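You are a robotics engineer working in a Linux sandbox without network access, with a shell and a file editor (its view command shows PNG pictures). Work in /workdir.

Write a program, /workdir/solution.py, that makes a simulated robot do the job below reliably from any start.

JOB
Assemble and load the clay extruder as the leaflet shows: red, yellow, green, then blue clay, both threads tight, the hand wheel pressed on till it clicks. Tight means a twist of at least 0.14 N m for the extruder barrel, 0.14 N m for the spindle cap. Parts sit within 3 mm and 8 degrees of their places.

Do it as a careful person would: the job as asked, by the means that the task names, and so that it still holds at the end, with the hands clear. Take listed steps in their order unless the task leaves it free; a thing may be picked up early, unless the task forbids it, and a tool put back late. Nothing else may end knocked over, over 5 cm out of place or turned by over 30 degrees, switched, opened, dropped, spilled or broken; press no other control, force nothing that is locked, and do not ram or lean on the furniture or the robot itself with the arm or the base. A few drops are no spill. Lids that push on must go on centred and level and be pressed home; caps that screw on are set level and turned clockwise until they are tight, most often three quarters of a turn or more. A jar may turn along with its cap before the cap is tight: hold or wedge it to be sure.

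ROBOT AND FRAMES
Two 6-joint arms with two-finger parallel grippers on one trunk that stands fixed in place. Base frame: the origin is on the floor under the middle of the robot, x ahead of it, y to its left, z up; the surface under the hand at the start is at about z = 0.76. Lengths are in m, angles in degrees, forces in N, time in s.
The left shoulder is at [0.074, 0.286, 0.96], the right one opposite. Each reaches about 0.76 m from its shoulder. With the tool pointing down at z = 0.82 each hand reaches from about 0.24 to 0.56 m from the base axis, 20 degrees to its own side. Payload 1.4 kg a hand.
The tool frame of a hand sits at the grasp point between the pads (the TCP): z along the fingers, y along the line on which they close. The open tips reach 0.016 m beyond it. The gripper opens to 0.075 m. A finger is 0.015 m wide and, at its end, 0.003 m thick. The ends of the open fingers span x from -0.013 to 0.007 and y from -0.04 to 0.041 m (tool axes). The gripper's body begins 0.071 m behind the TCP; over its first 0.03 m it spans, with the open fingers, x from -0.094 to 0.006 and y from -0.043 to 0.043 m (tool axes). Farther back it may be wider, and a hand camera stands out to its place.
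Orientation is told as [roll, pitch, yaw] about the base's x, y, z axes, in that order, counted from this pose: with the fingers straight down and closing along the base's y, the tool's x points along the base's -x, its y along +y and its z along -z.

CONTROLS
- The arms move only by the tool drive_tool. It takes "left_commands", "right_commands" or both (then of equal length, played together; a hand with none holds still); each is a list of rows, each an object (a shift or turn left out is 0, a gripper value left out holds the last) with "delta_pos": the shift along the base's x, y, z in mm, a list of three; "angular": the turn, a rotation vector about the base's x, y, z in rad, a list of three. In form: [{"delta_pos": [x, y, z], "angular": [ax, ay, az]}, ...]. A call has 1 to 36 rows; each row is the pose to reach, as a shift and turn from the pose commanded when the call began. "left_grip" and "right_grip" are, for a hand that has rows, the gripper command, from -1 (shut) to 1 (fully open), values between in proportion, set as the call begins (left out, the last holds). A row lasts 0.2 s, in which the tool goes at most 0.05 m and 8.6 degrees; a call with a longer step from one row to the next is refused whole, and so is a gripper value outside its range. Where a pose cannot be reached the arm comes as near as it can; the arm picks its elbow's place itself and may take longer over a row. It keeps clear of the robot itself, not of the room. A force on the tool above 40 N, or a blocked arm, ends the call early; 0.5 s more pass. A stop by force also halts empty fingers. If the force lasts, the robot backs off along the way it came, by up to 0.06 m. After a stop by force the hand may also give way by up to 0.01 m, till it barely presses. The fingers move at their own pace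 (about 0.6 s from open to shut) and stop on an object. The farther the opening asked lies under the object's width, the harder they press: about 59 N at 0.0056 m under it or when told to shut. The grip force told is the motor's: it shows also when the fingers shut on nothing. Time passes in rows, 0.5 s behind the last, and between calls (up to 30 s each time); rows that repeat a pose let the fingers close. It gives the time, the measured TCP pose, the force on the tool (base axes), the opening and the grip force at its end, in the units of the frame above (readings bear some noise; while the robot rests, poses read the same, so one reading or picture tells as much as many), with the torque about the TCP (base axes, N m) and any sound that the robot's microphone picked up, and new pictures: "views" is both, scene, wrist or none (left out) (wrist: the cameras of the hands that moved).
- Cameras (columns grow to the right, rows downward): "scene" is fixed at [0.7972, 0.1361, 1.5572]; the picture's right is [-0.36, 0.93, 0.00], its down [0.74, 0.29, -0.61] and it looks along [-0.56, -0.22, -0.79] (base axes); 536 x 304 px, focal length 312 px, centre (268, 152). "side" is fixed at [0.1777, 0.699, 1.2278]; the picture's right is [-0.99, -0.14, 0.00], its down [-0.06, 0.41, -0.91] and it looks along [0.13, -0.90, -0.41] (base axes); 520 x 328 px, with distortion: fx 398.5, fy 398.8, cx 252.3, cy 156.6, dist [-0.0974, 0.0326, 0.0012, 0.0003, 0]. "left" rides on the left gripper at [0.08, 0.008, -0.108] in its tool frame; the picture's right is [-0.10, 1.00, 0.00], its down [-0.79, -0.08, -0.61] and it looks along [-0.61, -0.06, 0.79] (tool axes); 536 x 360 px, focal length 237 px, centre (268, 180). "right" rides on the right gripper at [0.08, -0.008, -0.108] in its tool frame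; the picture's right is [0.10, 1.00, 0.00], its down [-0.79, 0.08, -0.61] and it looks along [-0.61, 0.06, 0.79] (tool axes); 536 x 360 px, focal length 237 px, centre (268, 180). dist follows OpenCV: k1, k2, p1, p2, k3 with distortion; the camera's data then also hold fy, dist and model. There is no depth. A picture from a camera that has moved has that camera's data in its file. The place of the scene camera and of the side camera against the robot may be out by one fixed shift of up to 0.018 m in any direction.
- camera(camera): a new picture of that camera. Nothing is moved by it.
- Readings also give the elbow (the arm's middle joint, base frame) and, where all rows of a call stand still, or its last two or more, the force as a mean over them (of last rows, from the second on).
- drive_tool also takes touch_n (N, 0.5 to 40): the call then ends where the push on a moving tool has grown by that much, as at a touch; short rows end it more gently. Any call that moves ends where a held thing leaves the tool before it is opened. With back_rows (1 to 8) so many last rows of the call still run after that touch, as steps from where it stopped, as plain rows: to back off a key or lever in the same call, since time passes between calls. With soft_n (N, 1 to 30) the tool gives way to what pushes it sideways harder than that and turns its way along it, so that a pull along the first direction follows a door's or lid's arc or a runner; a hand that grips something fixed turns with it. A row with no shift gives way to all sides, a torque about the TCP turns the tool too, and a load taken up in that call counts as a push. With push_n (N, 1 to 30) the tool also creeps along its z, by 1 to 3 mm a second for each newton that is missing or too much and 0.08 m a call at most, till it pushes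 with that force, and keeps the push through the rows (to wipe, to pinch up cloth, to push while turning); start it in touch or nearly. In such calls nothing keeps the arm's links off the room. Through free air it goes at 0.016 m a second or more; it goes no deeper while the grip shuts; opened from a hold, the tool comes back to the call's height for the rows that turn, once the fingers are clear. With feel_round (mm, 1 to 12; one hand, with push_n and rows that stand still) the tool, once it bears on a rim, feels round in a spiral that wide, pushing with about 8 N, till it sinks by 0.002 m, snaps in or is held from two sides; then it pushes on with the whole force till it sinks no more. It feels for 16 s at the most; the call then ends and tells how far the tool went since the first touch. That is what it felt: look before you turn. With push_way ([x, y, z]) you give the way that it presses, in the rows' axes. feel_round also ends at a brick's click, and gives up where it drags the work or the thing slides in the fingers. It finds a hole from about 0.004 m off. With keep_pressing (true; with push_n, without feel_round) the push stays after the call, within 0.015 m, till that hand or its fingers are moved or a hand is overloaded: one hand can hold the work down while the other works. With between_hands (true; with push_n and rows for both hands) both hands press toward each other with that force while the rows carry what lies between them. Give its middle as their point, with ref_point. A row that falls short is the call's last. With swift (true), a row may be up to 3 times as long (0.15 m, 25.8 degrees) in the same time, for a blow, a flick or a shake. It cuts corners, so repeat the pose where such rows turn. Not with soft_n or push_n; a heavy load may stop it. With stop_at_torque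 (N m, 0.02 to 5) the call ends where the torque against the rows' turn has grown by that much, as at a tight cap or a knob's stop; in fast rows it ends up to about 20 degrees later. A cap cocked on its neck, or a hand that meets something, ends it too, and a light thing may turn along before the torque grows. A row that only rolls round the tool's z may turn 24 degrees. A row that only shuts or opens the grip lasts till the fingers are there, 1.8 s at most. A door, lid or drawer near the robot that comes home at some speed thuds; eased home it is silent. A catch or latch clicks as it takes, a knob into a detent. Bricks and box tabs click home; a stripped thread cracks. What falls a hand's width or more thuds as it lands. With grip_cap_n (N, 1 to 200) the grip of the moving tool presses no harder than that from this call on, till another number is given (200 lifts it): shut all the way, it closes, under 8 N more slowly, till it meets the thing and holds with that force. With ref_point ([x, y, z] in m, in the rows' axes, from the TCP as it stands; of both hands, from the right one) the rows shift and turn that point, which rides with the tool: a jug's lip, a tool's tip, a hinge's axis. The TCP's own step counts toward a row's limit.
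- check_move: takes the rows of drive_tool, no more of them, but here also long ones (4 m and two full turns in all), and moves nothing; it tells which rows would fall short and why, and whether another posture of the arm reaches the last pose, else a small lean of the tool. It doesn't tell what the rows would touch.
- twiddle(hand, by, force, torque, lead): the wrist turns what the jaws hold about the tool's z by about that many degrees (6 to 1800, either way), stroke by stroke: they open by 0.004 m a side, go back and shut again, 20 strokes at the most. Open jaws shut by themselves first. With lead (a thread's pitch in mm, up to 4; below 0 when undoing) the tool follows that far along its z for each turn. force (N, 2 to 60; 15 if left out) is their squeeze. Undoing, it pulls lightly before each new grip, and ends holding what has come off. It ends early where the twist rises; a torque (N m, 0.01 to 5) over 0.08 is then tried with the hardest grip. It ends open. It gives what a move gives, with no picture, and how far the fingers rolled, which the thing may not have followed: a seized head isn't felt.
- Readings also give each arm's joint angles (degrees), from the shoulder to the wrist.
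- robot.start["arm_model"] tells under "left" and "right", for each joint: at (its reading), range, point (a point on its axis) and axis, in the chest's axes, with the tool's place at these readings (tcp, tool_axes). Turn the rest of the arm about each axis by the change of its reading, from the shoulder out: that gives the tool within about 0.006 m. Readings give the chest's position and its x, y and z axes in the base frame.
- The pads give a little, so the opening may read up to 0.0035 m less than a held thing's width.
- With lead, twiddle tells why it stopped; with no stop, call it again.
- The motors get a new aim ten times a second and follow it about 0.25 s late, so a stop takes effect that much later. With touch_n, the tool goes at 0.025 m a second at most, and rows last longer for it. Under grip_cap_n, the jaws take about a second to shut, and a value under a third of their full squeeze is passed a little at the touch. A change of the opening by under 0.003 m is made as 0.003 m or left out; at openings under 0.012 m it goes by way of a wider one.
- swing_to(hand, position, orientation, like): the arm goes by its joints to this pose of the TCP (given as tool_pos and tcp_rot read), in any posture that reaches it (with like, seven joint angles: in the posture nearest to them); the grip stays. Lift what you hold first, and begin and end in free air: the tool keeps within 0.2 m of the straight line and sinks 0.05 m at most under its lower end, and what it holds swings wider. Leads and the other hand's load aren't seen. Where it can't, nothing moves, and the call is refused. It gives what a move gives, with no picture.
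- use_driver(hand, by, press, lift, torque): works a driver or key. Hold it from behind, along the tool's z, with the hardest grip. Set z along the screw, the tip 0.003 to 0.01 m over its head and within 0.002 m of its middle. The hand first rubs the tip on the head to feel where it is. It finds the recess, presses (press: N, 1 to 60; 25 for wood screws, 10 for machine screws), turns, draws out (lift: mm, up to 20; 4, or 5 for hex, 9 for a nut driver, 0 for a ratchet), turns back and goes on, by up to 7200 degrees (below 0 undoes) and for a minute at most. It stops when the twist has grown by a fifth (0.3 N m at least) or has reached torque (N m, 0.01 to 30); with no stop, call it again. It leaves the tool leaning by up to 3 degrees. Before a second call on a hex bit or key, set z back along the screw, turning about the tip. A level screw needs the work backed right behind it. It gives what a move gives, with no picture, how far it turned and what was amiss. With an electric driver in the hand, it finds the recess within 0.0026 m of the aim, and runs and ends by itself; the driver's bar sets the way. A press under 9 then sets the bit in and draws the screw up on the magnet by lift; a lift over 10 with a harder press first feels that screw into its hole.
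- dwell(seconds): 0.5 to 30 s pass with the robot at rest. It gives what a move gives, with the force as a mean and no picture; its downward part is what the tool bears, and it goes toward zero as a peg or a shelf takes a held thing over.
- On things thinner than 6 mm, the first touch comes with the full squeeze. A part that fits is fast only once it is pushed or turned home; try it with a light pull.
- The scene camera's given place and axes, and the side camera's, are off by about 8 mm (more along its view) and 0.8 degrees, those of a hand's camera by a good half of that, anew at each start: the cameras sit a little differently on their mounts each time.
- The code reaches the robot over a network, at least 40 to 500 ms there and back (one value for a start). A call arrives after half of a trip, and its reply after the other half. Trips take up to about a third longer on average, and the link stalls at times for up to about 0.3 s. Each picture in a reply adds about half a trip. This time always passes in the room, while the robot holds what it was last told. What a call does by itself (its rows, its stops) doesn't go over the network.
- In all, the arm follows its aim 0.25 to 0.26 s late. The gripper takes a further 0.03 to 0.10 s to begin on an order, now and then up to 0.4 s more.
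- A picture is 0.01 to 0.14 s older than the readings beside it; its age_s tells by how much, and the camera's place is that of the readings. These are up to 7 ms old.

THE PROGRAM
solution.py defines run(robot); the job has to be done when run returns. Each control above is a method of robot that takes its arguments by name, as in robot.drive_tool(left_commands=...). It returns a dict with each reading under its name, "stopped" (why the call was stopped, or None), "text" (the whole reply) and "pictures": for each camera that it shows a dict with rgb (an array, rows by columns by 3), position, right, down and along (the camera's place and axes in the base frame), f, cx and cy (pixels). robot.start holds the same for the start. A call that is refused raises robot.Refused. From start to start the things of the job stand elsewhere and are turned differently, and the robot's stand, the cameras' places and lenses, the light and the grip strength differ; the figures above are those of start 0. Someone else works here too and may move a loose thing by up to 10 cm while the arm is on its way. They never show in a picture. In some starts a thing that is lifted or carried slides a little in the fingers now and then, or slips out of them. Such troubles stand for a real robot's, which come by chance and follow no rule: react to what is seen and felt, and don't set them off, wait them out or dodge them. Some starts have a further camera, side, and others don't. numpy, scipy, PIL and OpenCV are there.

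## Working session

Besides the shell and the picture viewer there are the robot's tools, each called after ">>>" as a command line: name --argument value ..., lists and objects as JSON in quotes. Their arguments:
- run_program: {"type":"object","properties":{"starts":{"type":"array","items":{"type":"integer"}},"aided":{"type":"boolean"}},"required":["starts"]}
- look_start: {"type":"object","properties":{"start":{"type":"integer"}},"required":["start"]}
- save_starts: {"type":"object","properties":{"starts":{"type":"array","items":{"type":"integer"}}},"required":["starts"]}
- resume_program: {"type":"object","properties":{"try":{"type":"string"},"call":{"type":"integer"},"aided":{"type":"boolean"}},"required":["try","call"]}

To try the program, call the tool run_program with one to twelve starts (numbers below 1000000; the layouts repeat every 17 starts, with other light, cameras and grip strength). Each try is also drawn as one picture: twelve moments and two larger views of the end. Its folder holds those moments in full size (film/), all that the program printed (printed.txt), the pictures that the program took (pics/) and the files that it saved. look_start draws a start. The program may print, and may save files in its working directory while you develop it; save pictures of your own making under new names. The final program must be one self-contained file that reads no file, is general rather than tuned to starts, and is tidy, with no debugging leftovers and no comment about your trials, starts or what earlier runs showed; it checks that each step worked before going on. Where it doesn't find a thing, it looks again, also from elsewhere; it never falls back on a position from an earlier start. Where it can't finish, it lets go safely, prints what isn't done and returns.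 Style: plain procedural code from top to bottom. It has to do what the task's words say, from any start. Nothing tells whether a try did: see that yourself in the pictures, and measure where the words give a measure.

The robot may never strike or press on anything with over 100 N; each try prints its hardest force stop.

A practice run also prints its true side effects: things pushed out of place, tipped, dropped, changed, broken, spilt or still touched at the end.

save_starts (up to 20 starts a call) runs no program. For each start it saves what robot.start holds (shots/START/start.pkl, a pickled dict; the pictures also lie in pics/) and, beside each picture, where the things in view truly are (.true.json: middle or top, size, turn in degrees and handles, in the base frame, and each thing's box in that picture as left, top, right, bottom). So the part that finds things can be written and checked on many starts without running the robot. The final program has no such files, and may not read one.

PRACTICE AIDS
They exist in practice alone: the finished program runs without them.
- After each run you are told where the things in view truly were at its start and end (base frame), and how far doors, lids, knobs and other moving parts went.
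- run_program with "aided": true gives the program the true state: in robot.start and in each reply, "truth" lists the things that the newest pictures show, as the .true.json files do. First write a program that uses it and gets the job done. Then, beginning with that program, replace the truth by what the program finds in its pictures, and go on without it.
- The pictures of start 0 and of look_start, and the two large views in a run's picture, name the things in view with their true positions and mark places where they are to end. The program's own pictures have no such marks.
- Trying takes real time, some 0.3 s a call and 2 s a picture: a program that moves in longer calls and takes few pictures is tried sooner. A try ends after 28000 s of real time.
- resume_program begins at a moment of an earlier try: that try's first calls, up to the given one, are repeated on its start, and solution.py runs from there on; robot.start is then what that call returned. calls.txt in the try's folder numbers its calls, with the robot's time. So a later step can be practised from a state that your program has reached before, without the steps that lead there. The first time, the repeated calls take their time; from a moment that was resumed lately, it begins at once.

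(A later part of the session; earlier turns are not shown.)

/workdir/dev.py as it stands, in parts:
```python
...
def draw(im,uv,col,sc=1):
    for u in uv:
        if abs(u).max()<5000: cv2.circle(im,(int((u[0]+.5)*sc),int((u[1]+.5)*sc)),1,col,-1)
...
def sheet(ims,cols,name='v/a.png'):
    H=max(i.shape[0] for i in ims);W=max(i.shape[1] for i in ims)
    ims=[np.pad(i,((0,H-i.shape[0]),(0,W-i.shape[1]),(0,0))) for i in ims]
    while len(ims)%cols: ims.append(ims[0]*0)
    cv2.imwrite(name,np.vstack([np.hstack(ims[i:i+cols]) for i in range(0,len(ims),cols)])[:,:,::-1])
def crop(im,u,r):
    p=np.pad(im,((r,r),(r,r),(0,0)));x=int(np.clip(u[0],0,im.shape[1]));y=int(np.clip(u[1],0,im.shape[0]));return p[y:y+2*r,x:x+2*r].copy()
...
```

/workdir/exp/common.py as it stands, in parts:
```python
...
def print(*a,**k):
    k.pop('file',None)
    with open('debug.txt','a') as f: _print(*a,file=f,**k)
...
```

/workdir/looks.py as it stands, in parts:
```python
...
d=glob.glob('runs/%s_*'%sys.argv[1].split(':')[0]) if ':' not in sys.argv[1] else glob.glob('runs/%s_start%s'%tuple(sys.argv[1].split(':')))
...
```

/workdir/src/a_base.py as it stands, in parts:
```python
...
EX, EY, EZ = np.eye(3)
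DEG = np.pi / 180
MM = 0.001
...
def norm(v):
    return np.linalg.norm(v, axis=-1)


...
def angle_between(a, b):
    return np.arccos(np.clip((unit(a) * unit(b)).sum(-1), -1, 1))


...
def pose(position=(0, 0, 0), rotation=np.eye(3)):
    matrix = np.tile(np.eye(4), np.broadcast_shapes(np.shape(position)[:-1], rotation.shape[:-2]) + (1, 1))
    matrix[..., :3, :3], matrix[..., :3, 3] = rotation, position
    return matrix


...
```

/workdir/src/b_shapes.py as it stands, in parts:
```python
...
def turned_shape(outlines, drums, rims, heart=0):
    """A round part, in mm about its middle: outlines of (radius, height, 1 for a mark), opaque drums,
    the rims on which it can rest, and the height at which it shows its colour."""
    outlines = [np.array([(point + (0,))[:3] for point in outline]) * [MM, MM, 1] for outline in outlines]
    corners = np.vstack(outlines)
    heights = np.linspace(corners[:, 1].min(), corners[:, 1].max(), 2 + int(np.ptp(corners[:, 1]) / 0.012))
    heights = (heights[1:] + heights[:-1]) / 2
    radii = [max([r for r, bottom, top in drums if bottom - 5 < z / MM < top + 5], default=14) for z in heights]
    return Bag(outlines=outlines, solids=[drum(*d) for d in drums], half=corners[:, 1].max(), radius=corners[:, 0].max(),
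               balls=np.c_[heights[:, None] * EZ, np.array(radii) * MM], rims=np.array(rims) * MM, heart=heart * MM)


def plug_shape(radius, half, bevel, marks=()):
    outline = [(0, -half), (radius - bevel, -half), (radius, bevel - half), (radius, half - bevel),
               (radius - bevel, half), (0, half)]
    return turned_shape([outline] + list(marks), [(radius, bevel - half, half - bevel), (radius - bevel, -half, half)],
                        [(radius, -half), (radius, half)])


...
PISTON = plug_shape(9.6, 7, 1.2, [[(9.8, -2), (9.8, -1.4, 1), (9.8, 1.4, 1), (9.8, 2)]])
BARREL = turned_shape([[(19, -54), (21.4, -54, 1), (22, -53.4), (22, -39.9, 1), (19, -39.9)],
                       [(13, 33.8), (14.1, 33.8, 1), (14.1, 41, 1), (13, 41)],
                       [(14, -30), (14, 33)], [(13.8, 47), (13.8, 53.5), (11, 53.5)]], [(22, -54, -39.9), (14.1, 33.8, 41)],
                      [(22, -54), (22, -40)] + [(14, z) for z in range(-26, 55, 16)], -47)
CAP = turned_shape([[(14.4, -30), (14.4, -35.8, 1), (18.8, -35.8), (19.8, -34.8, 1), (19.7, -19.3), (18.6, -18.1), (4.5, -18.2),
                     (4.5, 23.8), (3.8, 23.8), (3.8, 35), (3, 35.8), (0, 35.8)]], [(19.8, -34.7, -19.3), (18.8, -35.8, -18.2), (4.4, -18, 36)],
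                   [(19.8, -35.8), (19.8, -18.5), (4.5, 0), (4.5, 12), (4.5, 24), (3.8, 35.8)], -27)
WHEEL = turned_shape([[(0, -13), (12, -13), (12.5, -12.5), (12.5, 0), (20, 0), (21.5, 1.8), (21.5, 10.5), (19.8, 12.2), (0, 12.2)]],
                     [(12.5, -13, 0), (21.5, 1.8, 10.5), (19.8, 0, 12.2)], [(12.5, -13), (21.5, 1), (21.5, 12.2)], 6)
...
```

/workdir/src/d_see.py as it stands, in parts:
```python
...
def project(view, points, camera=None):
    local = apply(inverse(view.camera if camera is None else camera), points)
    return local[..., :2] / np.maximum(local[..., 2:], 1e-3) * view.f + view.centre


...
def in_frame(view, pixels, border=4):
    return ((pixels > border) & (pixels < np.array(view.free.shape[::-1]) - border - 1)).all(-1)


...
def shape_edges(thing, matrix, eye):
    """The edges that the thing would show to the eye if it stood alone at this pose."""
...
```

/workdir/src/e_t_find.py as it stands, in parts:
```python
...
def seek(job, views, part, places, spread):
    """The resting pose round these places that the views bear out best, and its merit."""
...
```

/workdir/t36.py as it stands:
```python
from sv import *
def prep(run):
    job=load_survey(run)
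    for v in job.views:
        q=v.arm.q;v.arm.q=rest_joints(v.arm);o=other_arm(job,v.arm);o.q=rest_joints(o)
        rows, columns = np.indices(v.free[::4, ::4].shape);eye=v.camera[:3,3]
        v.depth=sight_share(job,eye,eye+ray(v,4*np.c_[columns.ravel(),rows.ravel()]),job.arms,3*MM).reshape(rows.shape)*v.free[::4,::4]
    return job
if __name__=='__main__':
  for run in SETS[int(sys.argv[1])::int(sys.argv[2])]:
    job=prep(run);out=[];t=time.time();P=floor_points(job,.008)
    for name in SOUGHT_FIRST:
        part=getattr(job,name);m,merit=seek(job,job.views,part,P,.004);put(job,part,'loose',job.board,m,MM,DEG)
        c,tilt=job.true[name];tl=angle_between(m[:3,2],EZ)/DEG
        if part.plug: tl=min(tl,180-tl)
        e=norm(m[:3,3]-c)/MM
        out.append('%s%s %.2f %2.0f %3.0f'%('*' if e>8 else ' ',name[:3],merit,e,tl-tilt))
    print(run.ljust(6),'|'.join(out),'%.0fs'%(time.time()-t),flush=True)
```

```bash
cd /workdir && cat exp/e15.py exp/e16.py exp/e18.py exp/e19.py exp/e20.py; cat exp/e14.py
```

```text
def run(robot):
    job=resume(robot,'020',497);L,R=job.arms;part=job.cap;arm=R;o=L
    def tell(tag):
        job.robot.camera(camera='scene');print(tag,truth_of(job,'cap'),truth_of(job,'barrel'),truth_of(job,'stand'),round(depth_in_seat(job,part)/MM,1),'t',job.robot.t)
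    try:
        take_reading(job,job.robot.dwell(seconds=.5))
        lower_to(job,arm,part,seat_of(job,part)[2,3]-6.5*MM,free=False);tell('low')
        for force, radius in ((1, 1.5), (2, 2.5), (3.5, 3)):
            if depth_in_seat(job, part) < 4.5 * MM: stir(job, arm, part, force, radius * MM);tell('stirred')
        relax(job,arm);measure_load(job,arm,part);tell('in');checkpoint(job,'in')
        leave_in_place(job,arm,part,6*MM,OPEN);lift(job,arm,.04);tell('back')
        opts=[(a,lean,len(turning_range(job,a,part,grip_in_part(part,0.,lean*DEG)))) for a in job.arms for lean in range(20,91,10)];print([(a.name,l,n) for a,l,n in opts])
        arm,lean,_=max(opts,key=lambda x:x[2]-abs(x[1]-45)/10);grip=grip_in_part(part,0.,lean*DEG);o=other_arm(job,arm);print(arm.name,lean)
        travel(job,o,rest_joints(o))
        path=turning_range(job,arm,part,grip);T=tool_pose(arm,path[len(path)//2])
        travel(job,arm,joints_for(arm,shifted(T,-T[:3,2]*.075))[0],opening=OPEN);look(job,arm,[part])
        path=turning_range(job,arm,part,grip);slide(job,arm,tool_pose(arm,path[len(path)//2]),.015);tell('round');checkpoint(job,'round')
        total=0
        for k in range(12):
            path=turning_range(job,arm,part,grip);i=norm(path-arm.q).argmin()
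            follow(job,arm,path[:i+1][::-1],.04);print('err',((place_of(arm)-tool_pose(arm,path[0])[:3,3])/MM).round(1))
            set_grip(job,arm,0,20,5)
            a,met=stroke(job,arm,part,path);total+=a
            set_grip(job,arm,OPEN,rows=2);tell('total %.0f'%(total/DEG));checkpoint(job,'stroke')
            part.pose=shifted(part.pose,-EZ*a/(2*np.pi)*2*MM)
            if met and a<25*DEG: break
    except Exception: traceback.print_exc(file=__import__('sys').stdout)
    finish(job)
def run(robot):
    job=resume(robot,'025',518);L,R=job.arms;part=job.cap;arm=L;o=R;grip=grip_in_part(part,0.,50*DEG)
    def tell(tag):
        job.robot.camera(camera='scene');print(tag,truth_of(job,'cap'),truth_of(job,'barrel'),truth_of(job,'stand'),round(depth_in_seat(job,part)/MM,1),'t',job.robot.t)
    try:
        take_reading(job,job.robot.dwell(seconds=.5));tell('start')
        total=0;stops=0
        for k in range(10):
            path=turning_range(job,arm,part,grip);i=norm(path-arm.q).argmin()
            follow(job,arm,path[:i+1][::-1],.045);print('err',((place_of(arm)-tool_pose(arm,path[0])[:3,3])/MM).round(1))
            set_grip(job,arm,0,35,4)
            while stops<3:
                i=norm(path-arm.q).argmin()
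                if i>len(path)-4: break
                slow=total>930*DEG
                a,met=stroke(job,arm,part,path[i:i+(18 if slow else 99)],.014 if slow else .043,8 if slow else 3);total+=a
                stops=0 if not met else stops+1 if a<15*DEG else 1
                if slow: tell('total %.0f'%(total/DEG))
                part.pose=shifted(part.pose,-EZ*a/(2*np.pi)*2*MM)
            relax(job,arm);set_grip(job,arm,OPEN,rows=1);tell('total %.0f'%(total/DEG));checkpoint(job,'stroke')
            if stops==3 or total>1150*DEG: break
        lift(job,arm,.04);doubt(job,job.stand,np.array([2,2,0])*MM,np.array([0,0,3])*DEG);doubt(job,part,np.array([0,0,2])*MM);look(job,arm,[part]);tell('done');checkpoint(job,'cap on')
    except Exception: traceback.print_exc(file=__import__('sys').stdout)
    finish(job)
def run(robot):
    job=resume(robot,'027',639);L,R=job.arms;part=job.wheel;arm=part.parent;o=other_arm(job,arm)
    def tell(tag):
        job.robot.camera(camera='scene');print(tag,truth_of(job,'wheel'),truth_of(job,'cap'),truth_of(job,'stand'),round(depth_in_seat(job,part)/MM,1),'t',job.robot.t)
    try:
        take_reading(job,job.robot.dwell(seconds=.5));tell('start');show(job,arm,'s');print(job.reading.keys())
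        lower_to(job,arm,part,seat_of(job,part)[2,3]-6*MM,free=False);tell('low');show(job,arm,'s')
        stir(job,arm,part,2,1.5*MM);tell('stirred');show(job,arm,'s')
        for F in (5,10,15,20,25,30,35):
            q=arm.q;rest=q+arm.sag
            r=drive(job,arm,[rest+bearing_down(arm,q,part.pad,f) for f in (F-2.5,F,F,F)]);tell('F %d'%F);show(job,arm,'s')
            if 'click' in r['text']: print(r['text'],{k:v for k,v in r.items() if k not in('text','pictures','truth')});break
        relax(job,arm);tell('relaxed');measure_load(job,arm,part);tell('measured');checkpoint(job,'pressed')
        leave_in_place(job,arm,part,depth_in_seat(job,part),OPEN);lift(job,arm,.04);tell('end');look(job,o,[part])
    except Exception: traceback.print_exc(file=__import__('sys').stdout)
    finish(job)
def run(robot):
    job=resume(robot,'026',563);L,R=job.arms;part=job.cap;arm=L;o=R;grip=grip_in_part(part,0.,50*DEG)
    def tell(tag):
        job.robot.camera(camera='scene');print(tag,truth_of(job,'cap'),truth_of(job,'barrel'),truth_of(job,'stand'),round(depth_in_seat(job,part)/MM,1),'t',job.robot.t)
    try:
        take_reading(job,job.robot.dwell(seconds=.5));tell('start')
        path=turning_range(job,arm,part,grip);i=norm(path-arm.q).argmin()
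        follow(job,arm,path[:i+1][::-1],.045);last=0
        for F in (35,)*10+(45,45,200,200):
            if F!=last: set_grip(job,arm,0,F,4)
            last=F
            i=norm(path-arm.q).argmin()
            stroke(job,arm,part,path[i:i+4],.014,8);tell('F %d'%F)
        relax(job,arm);set_grip(job,arm,OPEN,rows=1)
        lift(job,arm,.05);tell('done')
    except Exception: traceback.print_exc(file=__import__('sys').stdout)
    finish(job)
def run(robot):
    job=new_job(Rec(robot))
    try:
        find_board(job);print(job.board.pose[:3,3],job.robot.t)
        views=survey(job);print(len(views),job.board.pose[:3,3],job.robot.t,time.process_time())
        for v in views: v.rgb=v.rgb.astype(np.uint8);v.image=None
        job.views=views;checkpoint(job,'survey')
    except Exception: oops()
    finish(job)
_seat_of=seat_of
OFF=np.zeros(3)
def seat_of(job,part): return shifted(_seat_of(job,part),OFF)
def circle(job,arm,part,force,radius,turns=2):
    point=lower_end(part);J=jacobian(arm,point)
    a=np.arange(8*turns)*np.pi/4;r=radius*np.minimum(1,(np.arange(len(a))+2)/8)
    xy=np.c_[r*np.cos(a),r*np.sin(a),0*a]
    W=np.diag([1,1,1,.03,.03,.03]);reg=np.diag([.1,.3,.15,.02,.02,.05])
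    dq=np.linalg.lstsq(np.vstack([W@J,reg]),np.vstack([xy.T,np.zeros((9,len(a)))]),rcond=None)[0].T
    rows=np.vstack([np.zeros(6),dq]);lead=np.tanh(np.diff(rows,axis=0)/(.08*DEG))*arm.drag;lead[:,1]=arm.drag[1]
    rest=arm.q+arm.sag+bearing_down(arm,arm.q,part.pad,force)
    return drive(job,arm,[rest+SHOULDER*arm.drag,*(rest+dq+lead),rest+SHOULDER*arm.drag,rest+SHOULDER*arm.drag])
def run(robot):
    job=resume(robot,'020',497);L,R=job.arms;part=job.cap;arm=R;o=L
    def tell(tag):
        job.robot.camera(camera='scene');print(tag,truth_of(job,'cap'),truth_of(job,'stand'),round(depth_in_seat(job,part)/MM,1),job.reading['right_force'],'t',job.robot.t);return truth_of(job,'cap')[0][0][2]<.955
    try:
        take_reading(job,job.robot.dwell(seconds=.5))
        for off in ((1,0),(0,-1),(-1.7,0),(0,1.7),(2,2),(-2,-2)):
            OFF[:2]=np.array(off)*MM
            align(job,arm,part,.6*MM);tell('aligned %s'%(off,))
            lower_to(job,arm,part,seat_of(job,part)[2,3]-7*MM,free=False)
            if not tell('low'):
                circle(job,arm,part,1.5,2.5*MM)
                if not tell('circled'):
                    take_reading(job,job.robot.drive_tool(right_commands=[{}]*4,push_n=4,feel_round=3,push_way=[0,0,-1]));tell('felt');arm.aim=arm.q+arm.sag
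            relax(job,arm);lower_to(job,arm,part,seat_of(job,part)[2,3]+20*MM,free=False)
    except Exception: traceback.print_exc(file=__import__('sys').stdout)
    finish(job)
```

```bash
cd /workdir && (python t36.py 0 2 > /tmp/d0.txt 2>&1 & python t36.py 1 2 > /tmp/d1.txt 2>&1; wait; cat /tmp/d0.txt /tmp/d1.txt)
```

```text
031:0   red 0.60  2   5| gre 0.63  1   1| blu 0.56  2   5| cap 0.45  1  -0| whe 0.39  0   2| bar 0.37  2  -0| yel 0.56  2   1| die 0.51  2   2| pis 0.52  3  20 33s
031:2   red 0.63  1   3| gre 0.62  1   6| blu 0.62  0   1| cap 0.40  1   2| whe 0.45  1   3| bar 0.29  1  -2|*yel 0.54 308  90|*die 0.40 310  75| pis 0.51  3  16 37s
031:5   red 0.58  2   9| gre 0.60  0   3| blu 0.57  1   8| cap 0.35  1  -3| whe 0.46  0   0| bar 0.29  1   1| yel 0.58  1   5| die 0.56  4  20| pis 0.55  4  28 33s
031:7   red 0.67  1   5| gre 0.64  1   4| blu 0.60  0   0| cap 0.45  1  -1| whe 0.50  0   1| bar 0.33  1   0| yel 0.59  1   4| die 0.60  2   5| pis 0.36  2  10 32s
031:9   red 0.63  1   6| gre 0.64  1   7| blu 0.50  1   2| cap 0.44  2  -2| whe 0.39  1   3| bar 0.37  2   2| yel 0.55  2   4| die 0.51  1   4| pis 0.50  3  18 32s
031:11  red 0.65  0   0| gre 0.65  1   4| blu 0.61  1   7| cap 0.36  4   2| whe 0.47  1   3|*bar 0.28 561 -67| yel 0.57  1  -4| die 0.57  1   4| pis 0.40  7 -81 37s
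030:4   red 0.56  2  -4| gre 0.60  2   2| blu 0.63  1   1| cap 0.34  2  -1| whe 0.42  1   3|*bar 0.23 366  -5| yel 0.47  2   1| die 0.47  3  11| pis 0.48  5  34 35s
032:14  red 0.67  2  11| gre 0.66  1   2| blu 0.61  0   1| cap 0.42  1   2| whe 0.49  1   3| bar 0.38  1   1| yel 0.50  3   1| die 0.54  1   2| pis 0.37  4 -23 35s
032:16  red 0.61  1   2| gre 0.58  1   5| blu 0.56  2   4| cap 0.40  1  -3| whe 0.46  0   1| bar 0.33  1   0| yel 0.59  2   0| die 0.53  4  18| pis 0.55  3  18 34s
032:17  red 0.55  1   1| gre 0.64  1   4| blu 0.44  5   9| cap 0.48  2  -4| whe 0.51  1   1| bar 0.34  1   1| yel 0.53  2   1| die 0.51  3  -7| pis 0.54  3  19 35s
032:25  red 0.63  1   5| gre 0.65  1   3| blu 0.64  1   5|*cap 0.41 34  -4|*whe 0.33 555  11|*bar 0.26 518  83| yel 0.55  3  16| die 0.48  3  13| pis 0.47  3  19 34s
031:1   red 0.63  1   6| gre 0.66  1   7| blu 0.63  1   4| cap 0.45  1  -2| whe 0.48  1   2| bar 0.40  1   1| yel 0.63  0   2| die 0.53  2   8| pis 0.52  2  15 36s
031:3   red 0.61  1   8| gre 0.64  1   5| blu 0.61  0   4| cap 0.40  1   1| whe 0.50  0   1| bar 0.40  0  -0| yel 0.61  1   3| die 0.50  3   4| pis 0.53  2  16 32s
031:6   red 0.64  0   2| gre 0.56  2  -2| blu 0.59  1   5| cap 0.42  1   0| whe 0.46  1   4| bar 0.35  0   1| yel 0.65  1   4| die 0.55  3  16| pis 0.51  3  17 36s
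031:8   red 0.63  1   3| gre 0.62  1   8| blu 0.61  1   5| cap 0.39  2  -1| whe 0.41  2 -17| bar 0.32  3   0| yel 0.58  1   3| die 0.61  1   3| pis 0.40  5  26 32s
031:10  red 0.67  1   1| gre 0.64  1   3| blu 0.62  1   2| cap 0.40  2  -3| whe 0.49  1   1| bar 0.31  1  -1| yel 0.59  1   0| die 0.60  1   3| pis 0.52  3  19 33s
031:12  red 0.61  2   9| gre 0.61  0   3| blu 0.62  1   2| cap 0.44  2   2| whe 0.44  1   3|*bar 0.23 404   5| yel 0.61  1   2| die 0.48  0  -0| pis 0.50  4  23 35s
032:13  red 0.61  0   1| gre 0.64  1   3| blu 0.60  0   2| cap 0.39  1   2| whe 0.45  1   4| bar 0.35  2   1| yel 0.61  1   7| die 0.54  2  10| pis 0.55  3  21 34s
032:15  red 0.63  1   2| gre 0.56  1   5| blu 0.66  1   4| cap 0.40  1  -2| whe 0.52  1   3| bar 0.27  1   1| yel 0.63  1   2| die 0.52  2   5|*pis 0.29 529 -52 35s
032:21  red 0.54  3 -11| gre 0.62  2   4| blu 0.63  2   3| cap 0.41  1  -2| whe 0.50  1   2| bar 0.30  2   0| yel 0.61  1   1| die 0.54  2   5| pis 0.41  3  18 37s
032:20  red 0.63  1   8| gre 0.66  1   5| blu 0.63  1   5| cap 0.34  1   1| whe 0.52  0   1| bar 0.37  1  -0| yel 0.56  3   0| die 0.55  1   2| pis 0.53  3  20 37s
032:28  red 0.60  1   3| gre 0.62  1   6| blu 0.59  1   5| cap 0.38  2   2| whe 0.48  1   0|*bar 0.25 197  82| yel 0.57  1  -7| die 0.46  2   4| pis 0.42  1 -74 35s
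```

```bash
cd /workdir && cat > t37.py <<'E'
from t36 import *
for spec in sys.argv[1:]:
    run,name=spec.split('/');job=prep(run);part=getattr(job,name);c,tilt=job.true[name]
    m,merit=seek(job,job.views,part,c[None],.008);print(spec,'local',round(merit,2),((m[:3,3]-c)/MM).round(1),round(angle_between(m[:3,2],EZ)/DEG),tilt,c)
    ims=[]
    for v in job.views:
        u=project(v,c)
        if in_frame(v,u):
            im=up(v,2);draw(im,project(v,shape_edges(part,m,v.camera[:3,3])[::3,:3]),(255,0,255),2);ims.append(crop(im,u*2,130)[::-1,::-1])
    sheet(ims,7,'v/%s.png'%spec.replace('/','_').replace(':','_'))
E
python t37.py 031:11/barrel 030:4/barrel 032:25/barrel 031:12/barrel 032:28/barrel 032:25/wheel 032:25/cap 032:15/piston 031:11/piston 031:2/die 031:2/yellow
```

```text
031:11/barrel local 0.29 [-0.2  1.5  0.4] 97 96 [0.2979 0.2219 0.787 ]
030:4/barrel local 0.26 [0.9 1.  0.2] 96 95 [0.4578 0.1143 0.788 ]
032:25/barrel local 0.24 [0.3 1.1 0.5] 96 95 [0.4683 0.2547 0.788 ]
031:12/barrel local 0.27 [1.6 0.3 1.3] 89 89 [0.3364 0.2715 0.782 ]
032:28/barrel local 0.28 [-0.1  1.5 -0.1] 96 96 [0.299  0.2216 0.787 ]
032:25/wheel local 0.46 [ 0.5 -0.5  0.9] 59 56 [ 0.3051 -0.3106  0.777 ]
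032:25/cap local 0.31 [ 12.6 -24.4   2. ] 101 107 [ 0.5001 -0.3423  0.774 ]
032:15/piston local 0.33 [ 0.8 -0.8 -0.3] 89 90 [0.3009 0.0642 0.77  ]
031:11/piston local 0.39 [ 2.4 -1.7  5.9] 171 90 [0.2553 0.0918 0.77  ]
031:2/die local 0.54 [1.4 1.7 4.1] 158 0 [ 0.5277 -0.2055  0.774 ]
031:2/yellow local 0.49 [0.4 0.3 0.2] 178 0 [0.3409 0.0402 0.778 ]
```

```bash
cd /workdir && python - <<'E'
import cv2,numpy as np
L=[cv2.imread('v/%s.png'%n) for n in ('031_11_barrel','030_4_barrel','032_25_barrel','031_12_barrel')]
W=max(l.shape[1] for l in L)
cv2.imwrite('v/a.png',np.vstack([np.pad(l[:260],((0,0),(0,W-l.shape[1]),(0,0))) for l in L]))
L=[cv2.imread('v/%s.png'%n) for n in ('032_25_cap','032_15_piston','031_11_piston','031_2_die')]
W=max(l.shape[1] for l in L)
cv2.imwrite('v/b.png',np.vstack([np.pad(l[:260],((0,0),(0,W-l.shape[1]),(0,0))) for l in L]))
E
```

```text
(no output)
```

View /workdir/v/a.png

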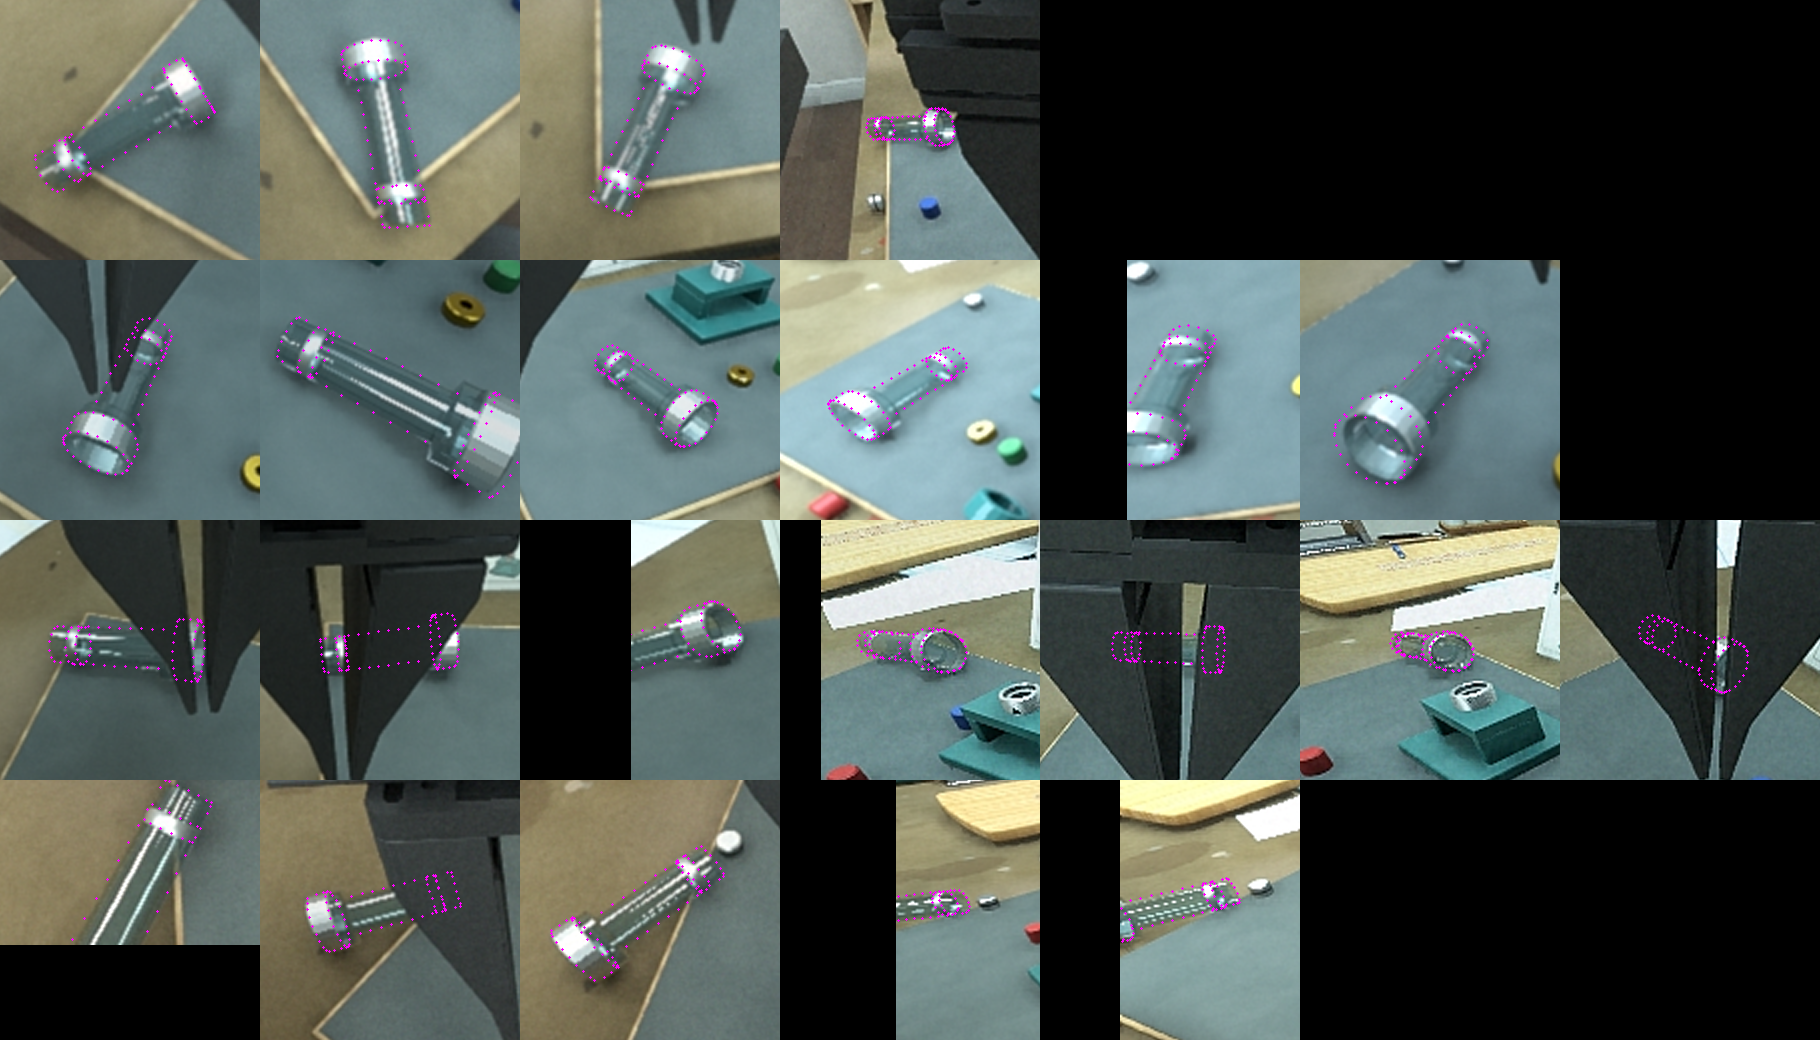

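View /workdir/v/b.png

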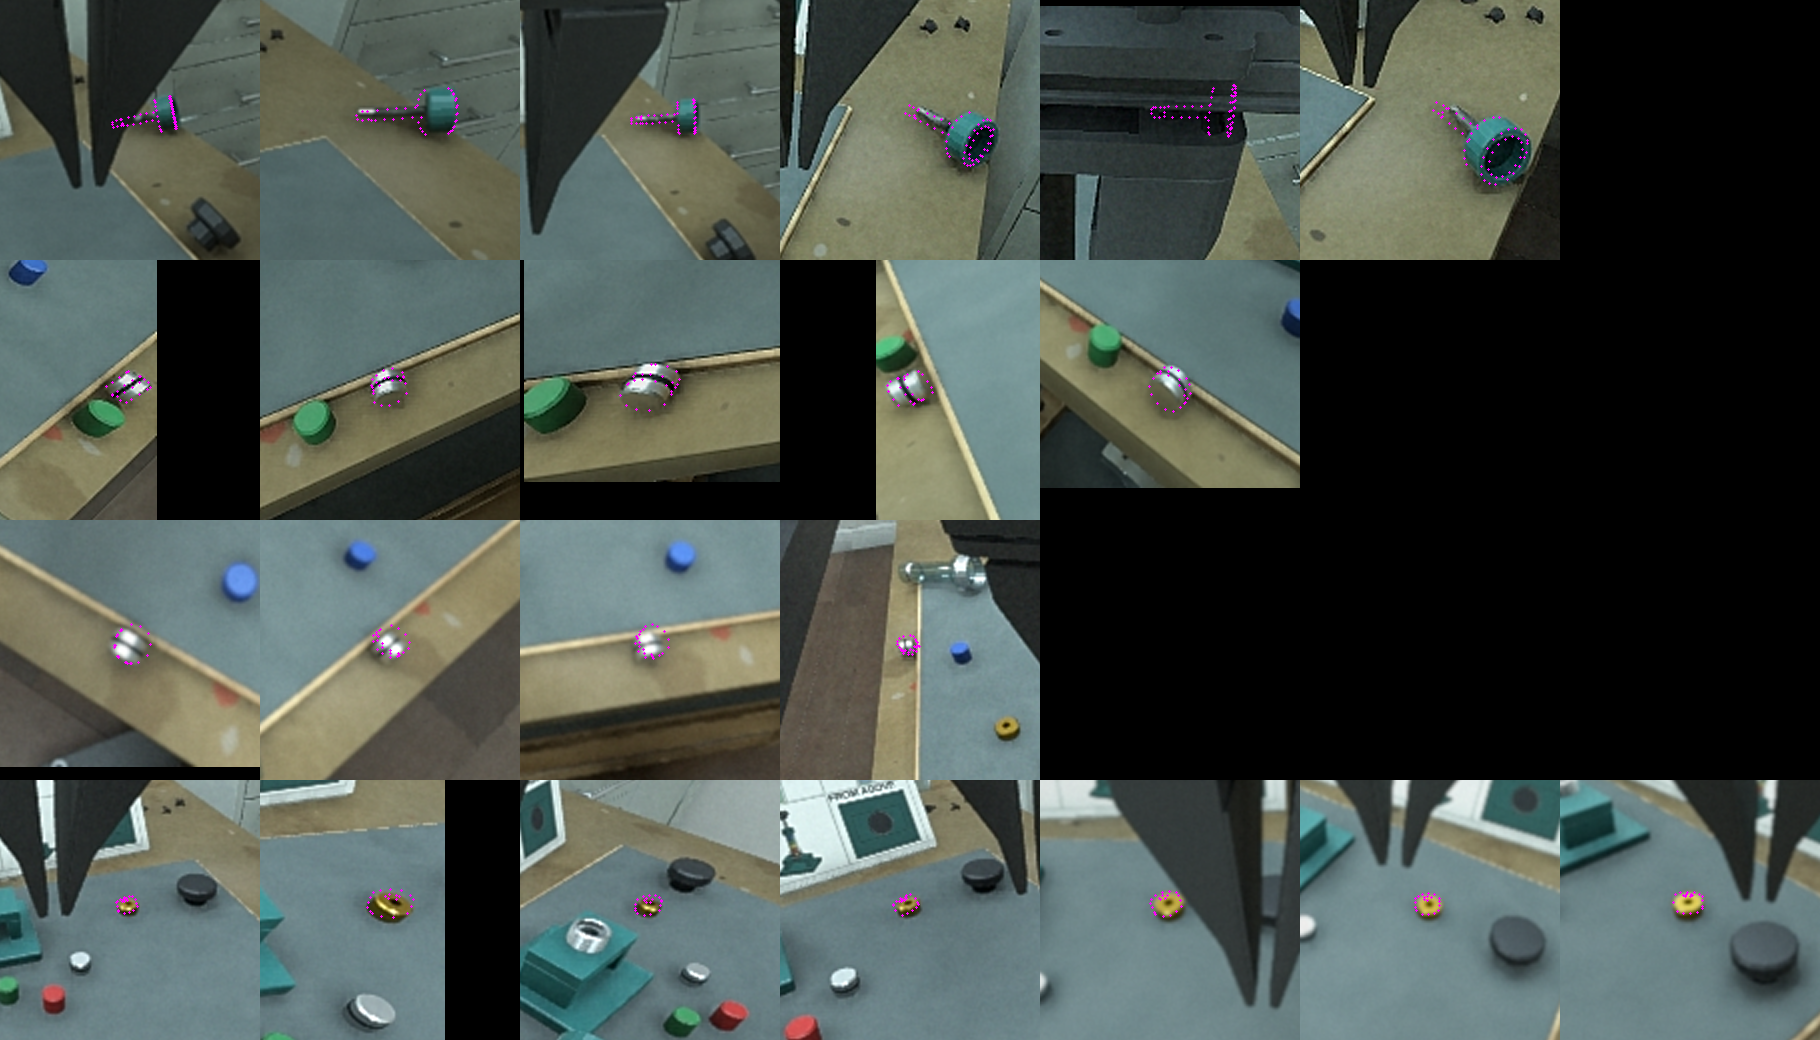

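```bash
cd /workdir && cat > t38.py <<'E'
from t36 import *
ims=[]
for spec in sys.argv[1:]:
    run,name=spec.split('/');job=prep(run);part=getattr(job,name);c,tilt=job.true[name]
    m=pose(c);V=sorted([v for v in job.views if in_frame(v,project(v,c),20) and v.free[tuple(project(v,c).astype(int)[::-1])]],key=lambda v:norm(v.camera[:3,3]-c))[:4]
    for v in V:
        u=project(v,c);im=up(v,6);ims.append(crop(im,u*6,110)[::-1,::-1]);draw(im,project(v,shape_edges(part,m,v.camera[:3,3])[:,:3]),(255,0,255),6);ims.append(crop(im,u*6,110)[::-1,::-1])
    while len(ims)%8: ims.append(ims[0]*0)
sheet(ims,8)
E
python t38.py 031:0/piston 031:5/piston 030:4/piston 031:5/die 032:16/die
```

```text
(no output)
```

View /workdir/v/a.png

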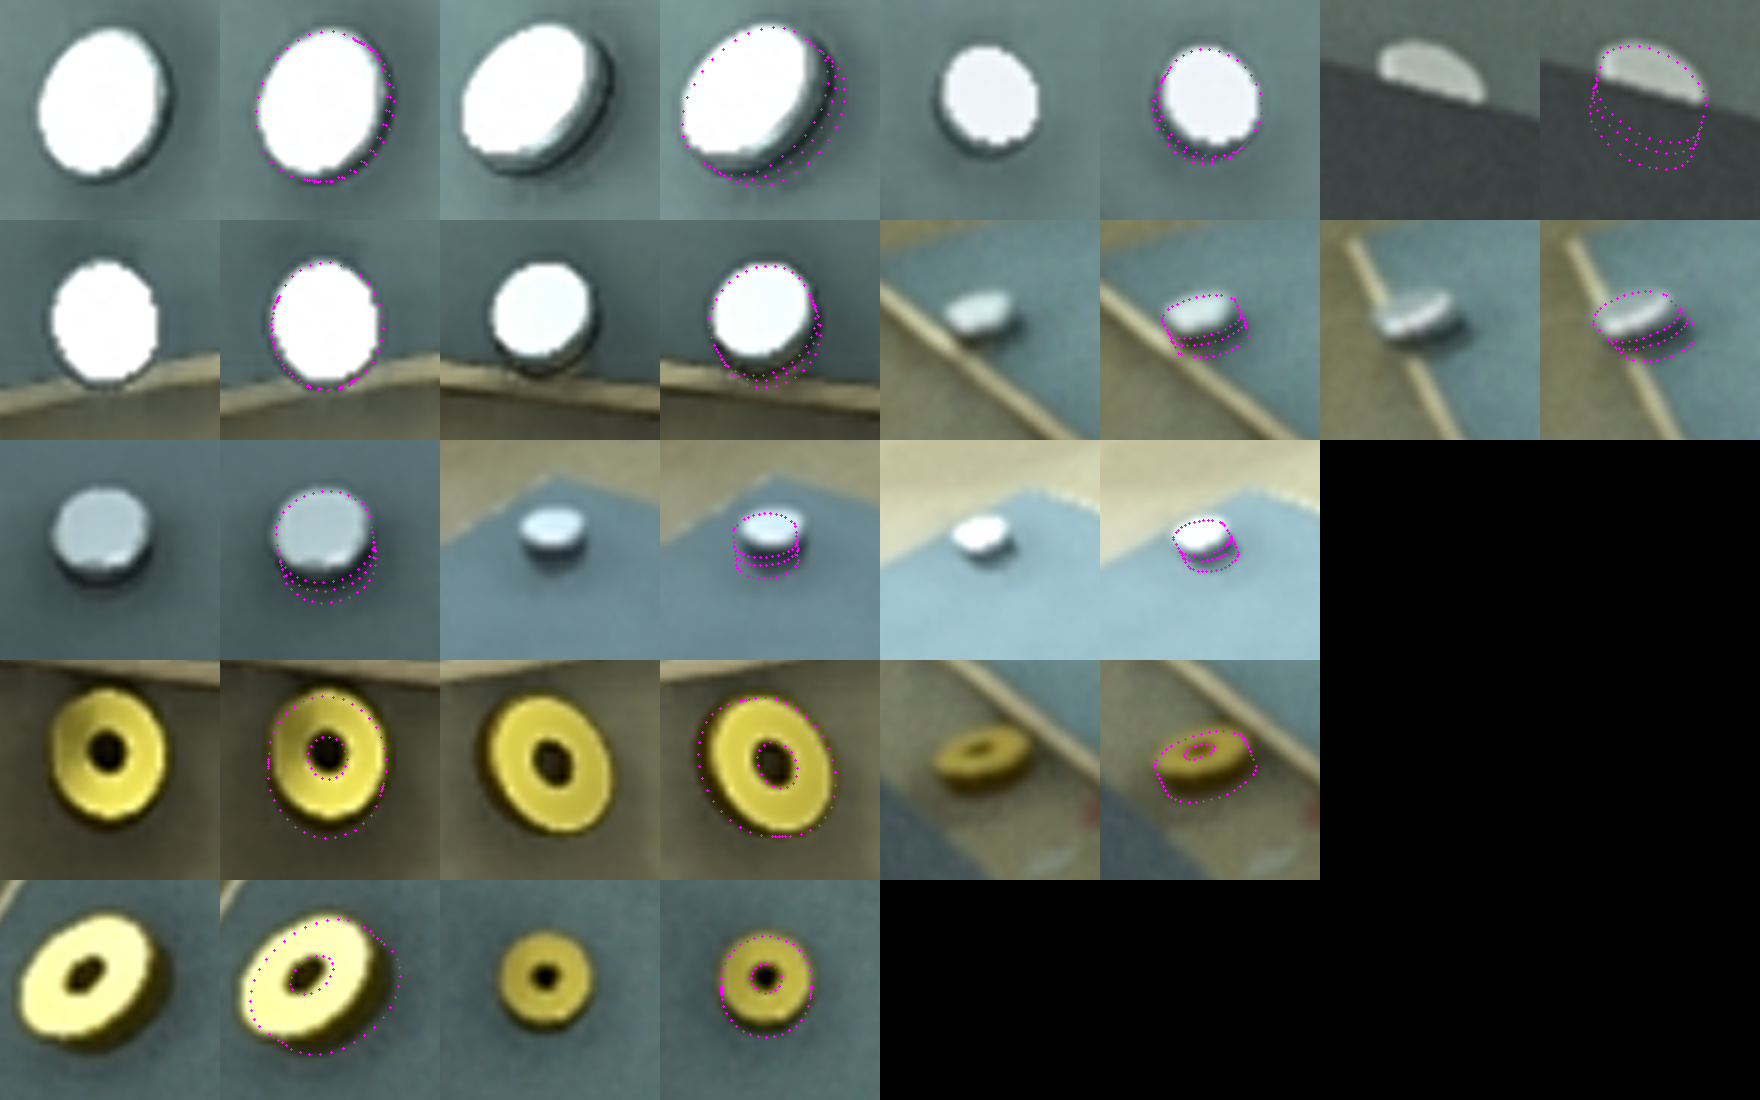

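```bash
cd /workdir && python - <<'E'
import re
s=open('src/b_shapes.py').read()
old=s[s.index('def plug_shape'):s.index('BARREL = turned_shape')]
new='''def plug_shape(radius, half, outlines):
    return turned_shape(outlines, [(radius, 1.1 - half, half - 1.1), (radius - 1.1, -half, half)], [(radius, -half), (radius, half)])


PELLET = plug_shape(9.3, 8.9, [[(0, -8.9), (8.1, -8.9), (9.3, -7.7), (9.3, 7.7), (8.1, 8.9), (0, 8.9)]])
DIE = plug_shape(10.6, 5.5, [[(3, -5.4), (3.3, -5.4, 1), (10.5, -5.2, 1), (10.5, 5.2, 1), (3.3, 5.4, 1), (3, 5.4)]])
PISTON = plug_shape(9.6, 7, [[(0, -6.7), (9.4, -6.7, 1), (9.4, 6.7, 1), (0, 6.7)], [(9.8, -2), (9.8, -1.4, 1), (9.8, 1.4, 1), (9.8, 2)]])
'''
s=s.replace(old,new)
s=s.replace("half=corners[:, 1].max(), radius=corners[:, 0].max(),\n","half=-min(d[1] for d in drums) * MM,\n")
open('src/b_shapes.py','w').write(s)
E
grep -n "shape.radius\|\.radius" src/*.py exp/common.py; python -c "
from dev import *
print([s.half for s in (PELLET,DIE,PISTON,BARREL,CAP,WHEEL)])"; sed -n 1,40p looks.py
```

```text
src/b_shapes.py:21:def plug_shape(radius, half, outlines):
[0.0089, 0.0055, 0.007, 0.054, 0.0358, 0.013000000000000001]
import sys,cv2,glob,numpy as np
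d=glob.glob('runs/%s_*'%sys.argv[1].split(':')[0]) if ':' not in sys.argv[1] else glob.glob('runs/%s_start%s'%tuple(sys.argv[1].split(':')))
sc=float(sys.argv[2]);cols=int(sys.argv[3]);ims=[]
for n in sys.argv[4:]:
    n,*c=n.split(',');im=cv2.imread('%s/look_%s.jpg'%(d[0],n))
    if c: x0,y0,x1,y1=map(int,c);im=im[y0:y1,x0:x1]
    im=cv2.resize(im,None,fx=sc,fy=sc,interpolation=cv2.INTER_AREA if sc<1 else cv2.INTER_CUBIC);cv2.putText(im,n,(4,16),0,.55,(0,255,255),1);ims.append(im)
H=max(i.shape[0] for i in ims);W=max(i.shape[1] for i in ims);ims=[np.pad(i,((0,H-i.shape[0]),(0,W-i.shape[1]),(0,0))) for i in ims]
while len(ims)%cols: ims.append(ims[0]*0)
cv2.imwrite('v/a.png',np.vstack([np.hstack(ims[i:i+cols]) for i in range(0,len(ims),cols)]))
```

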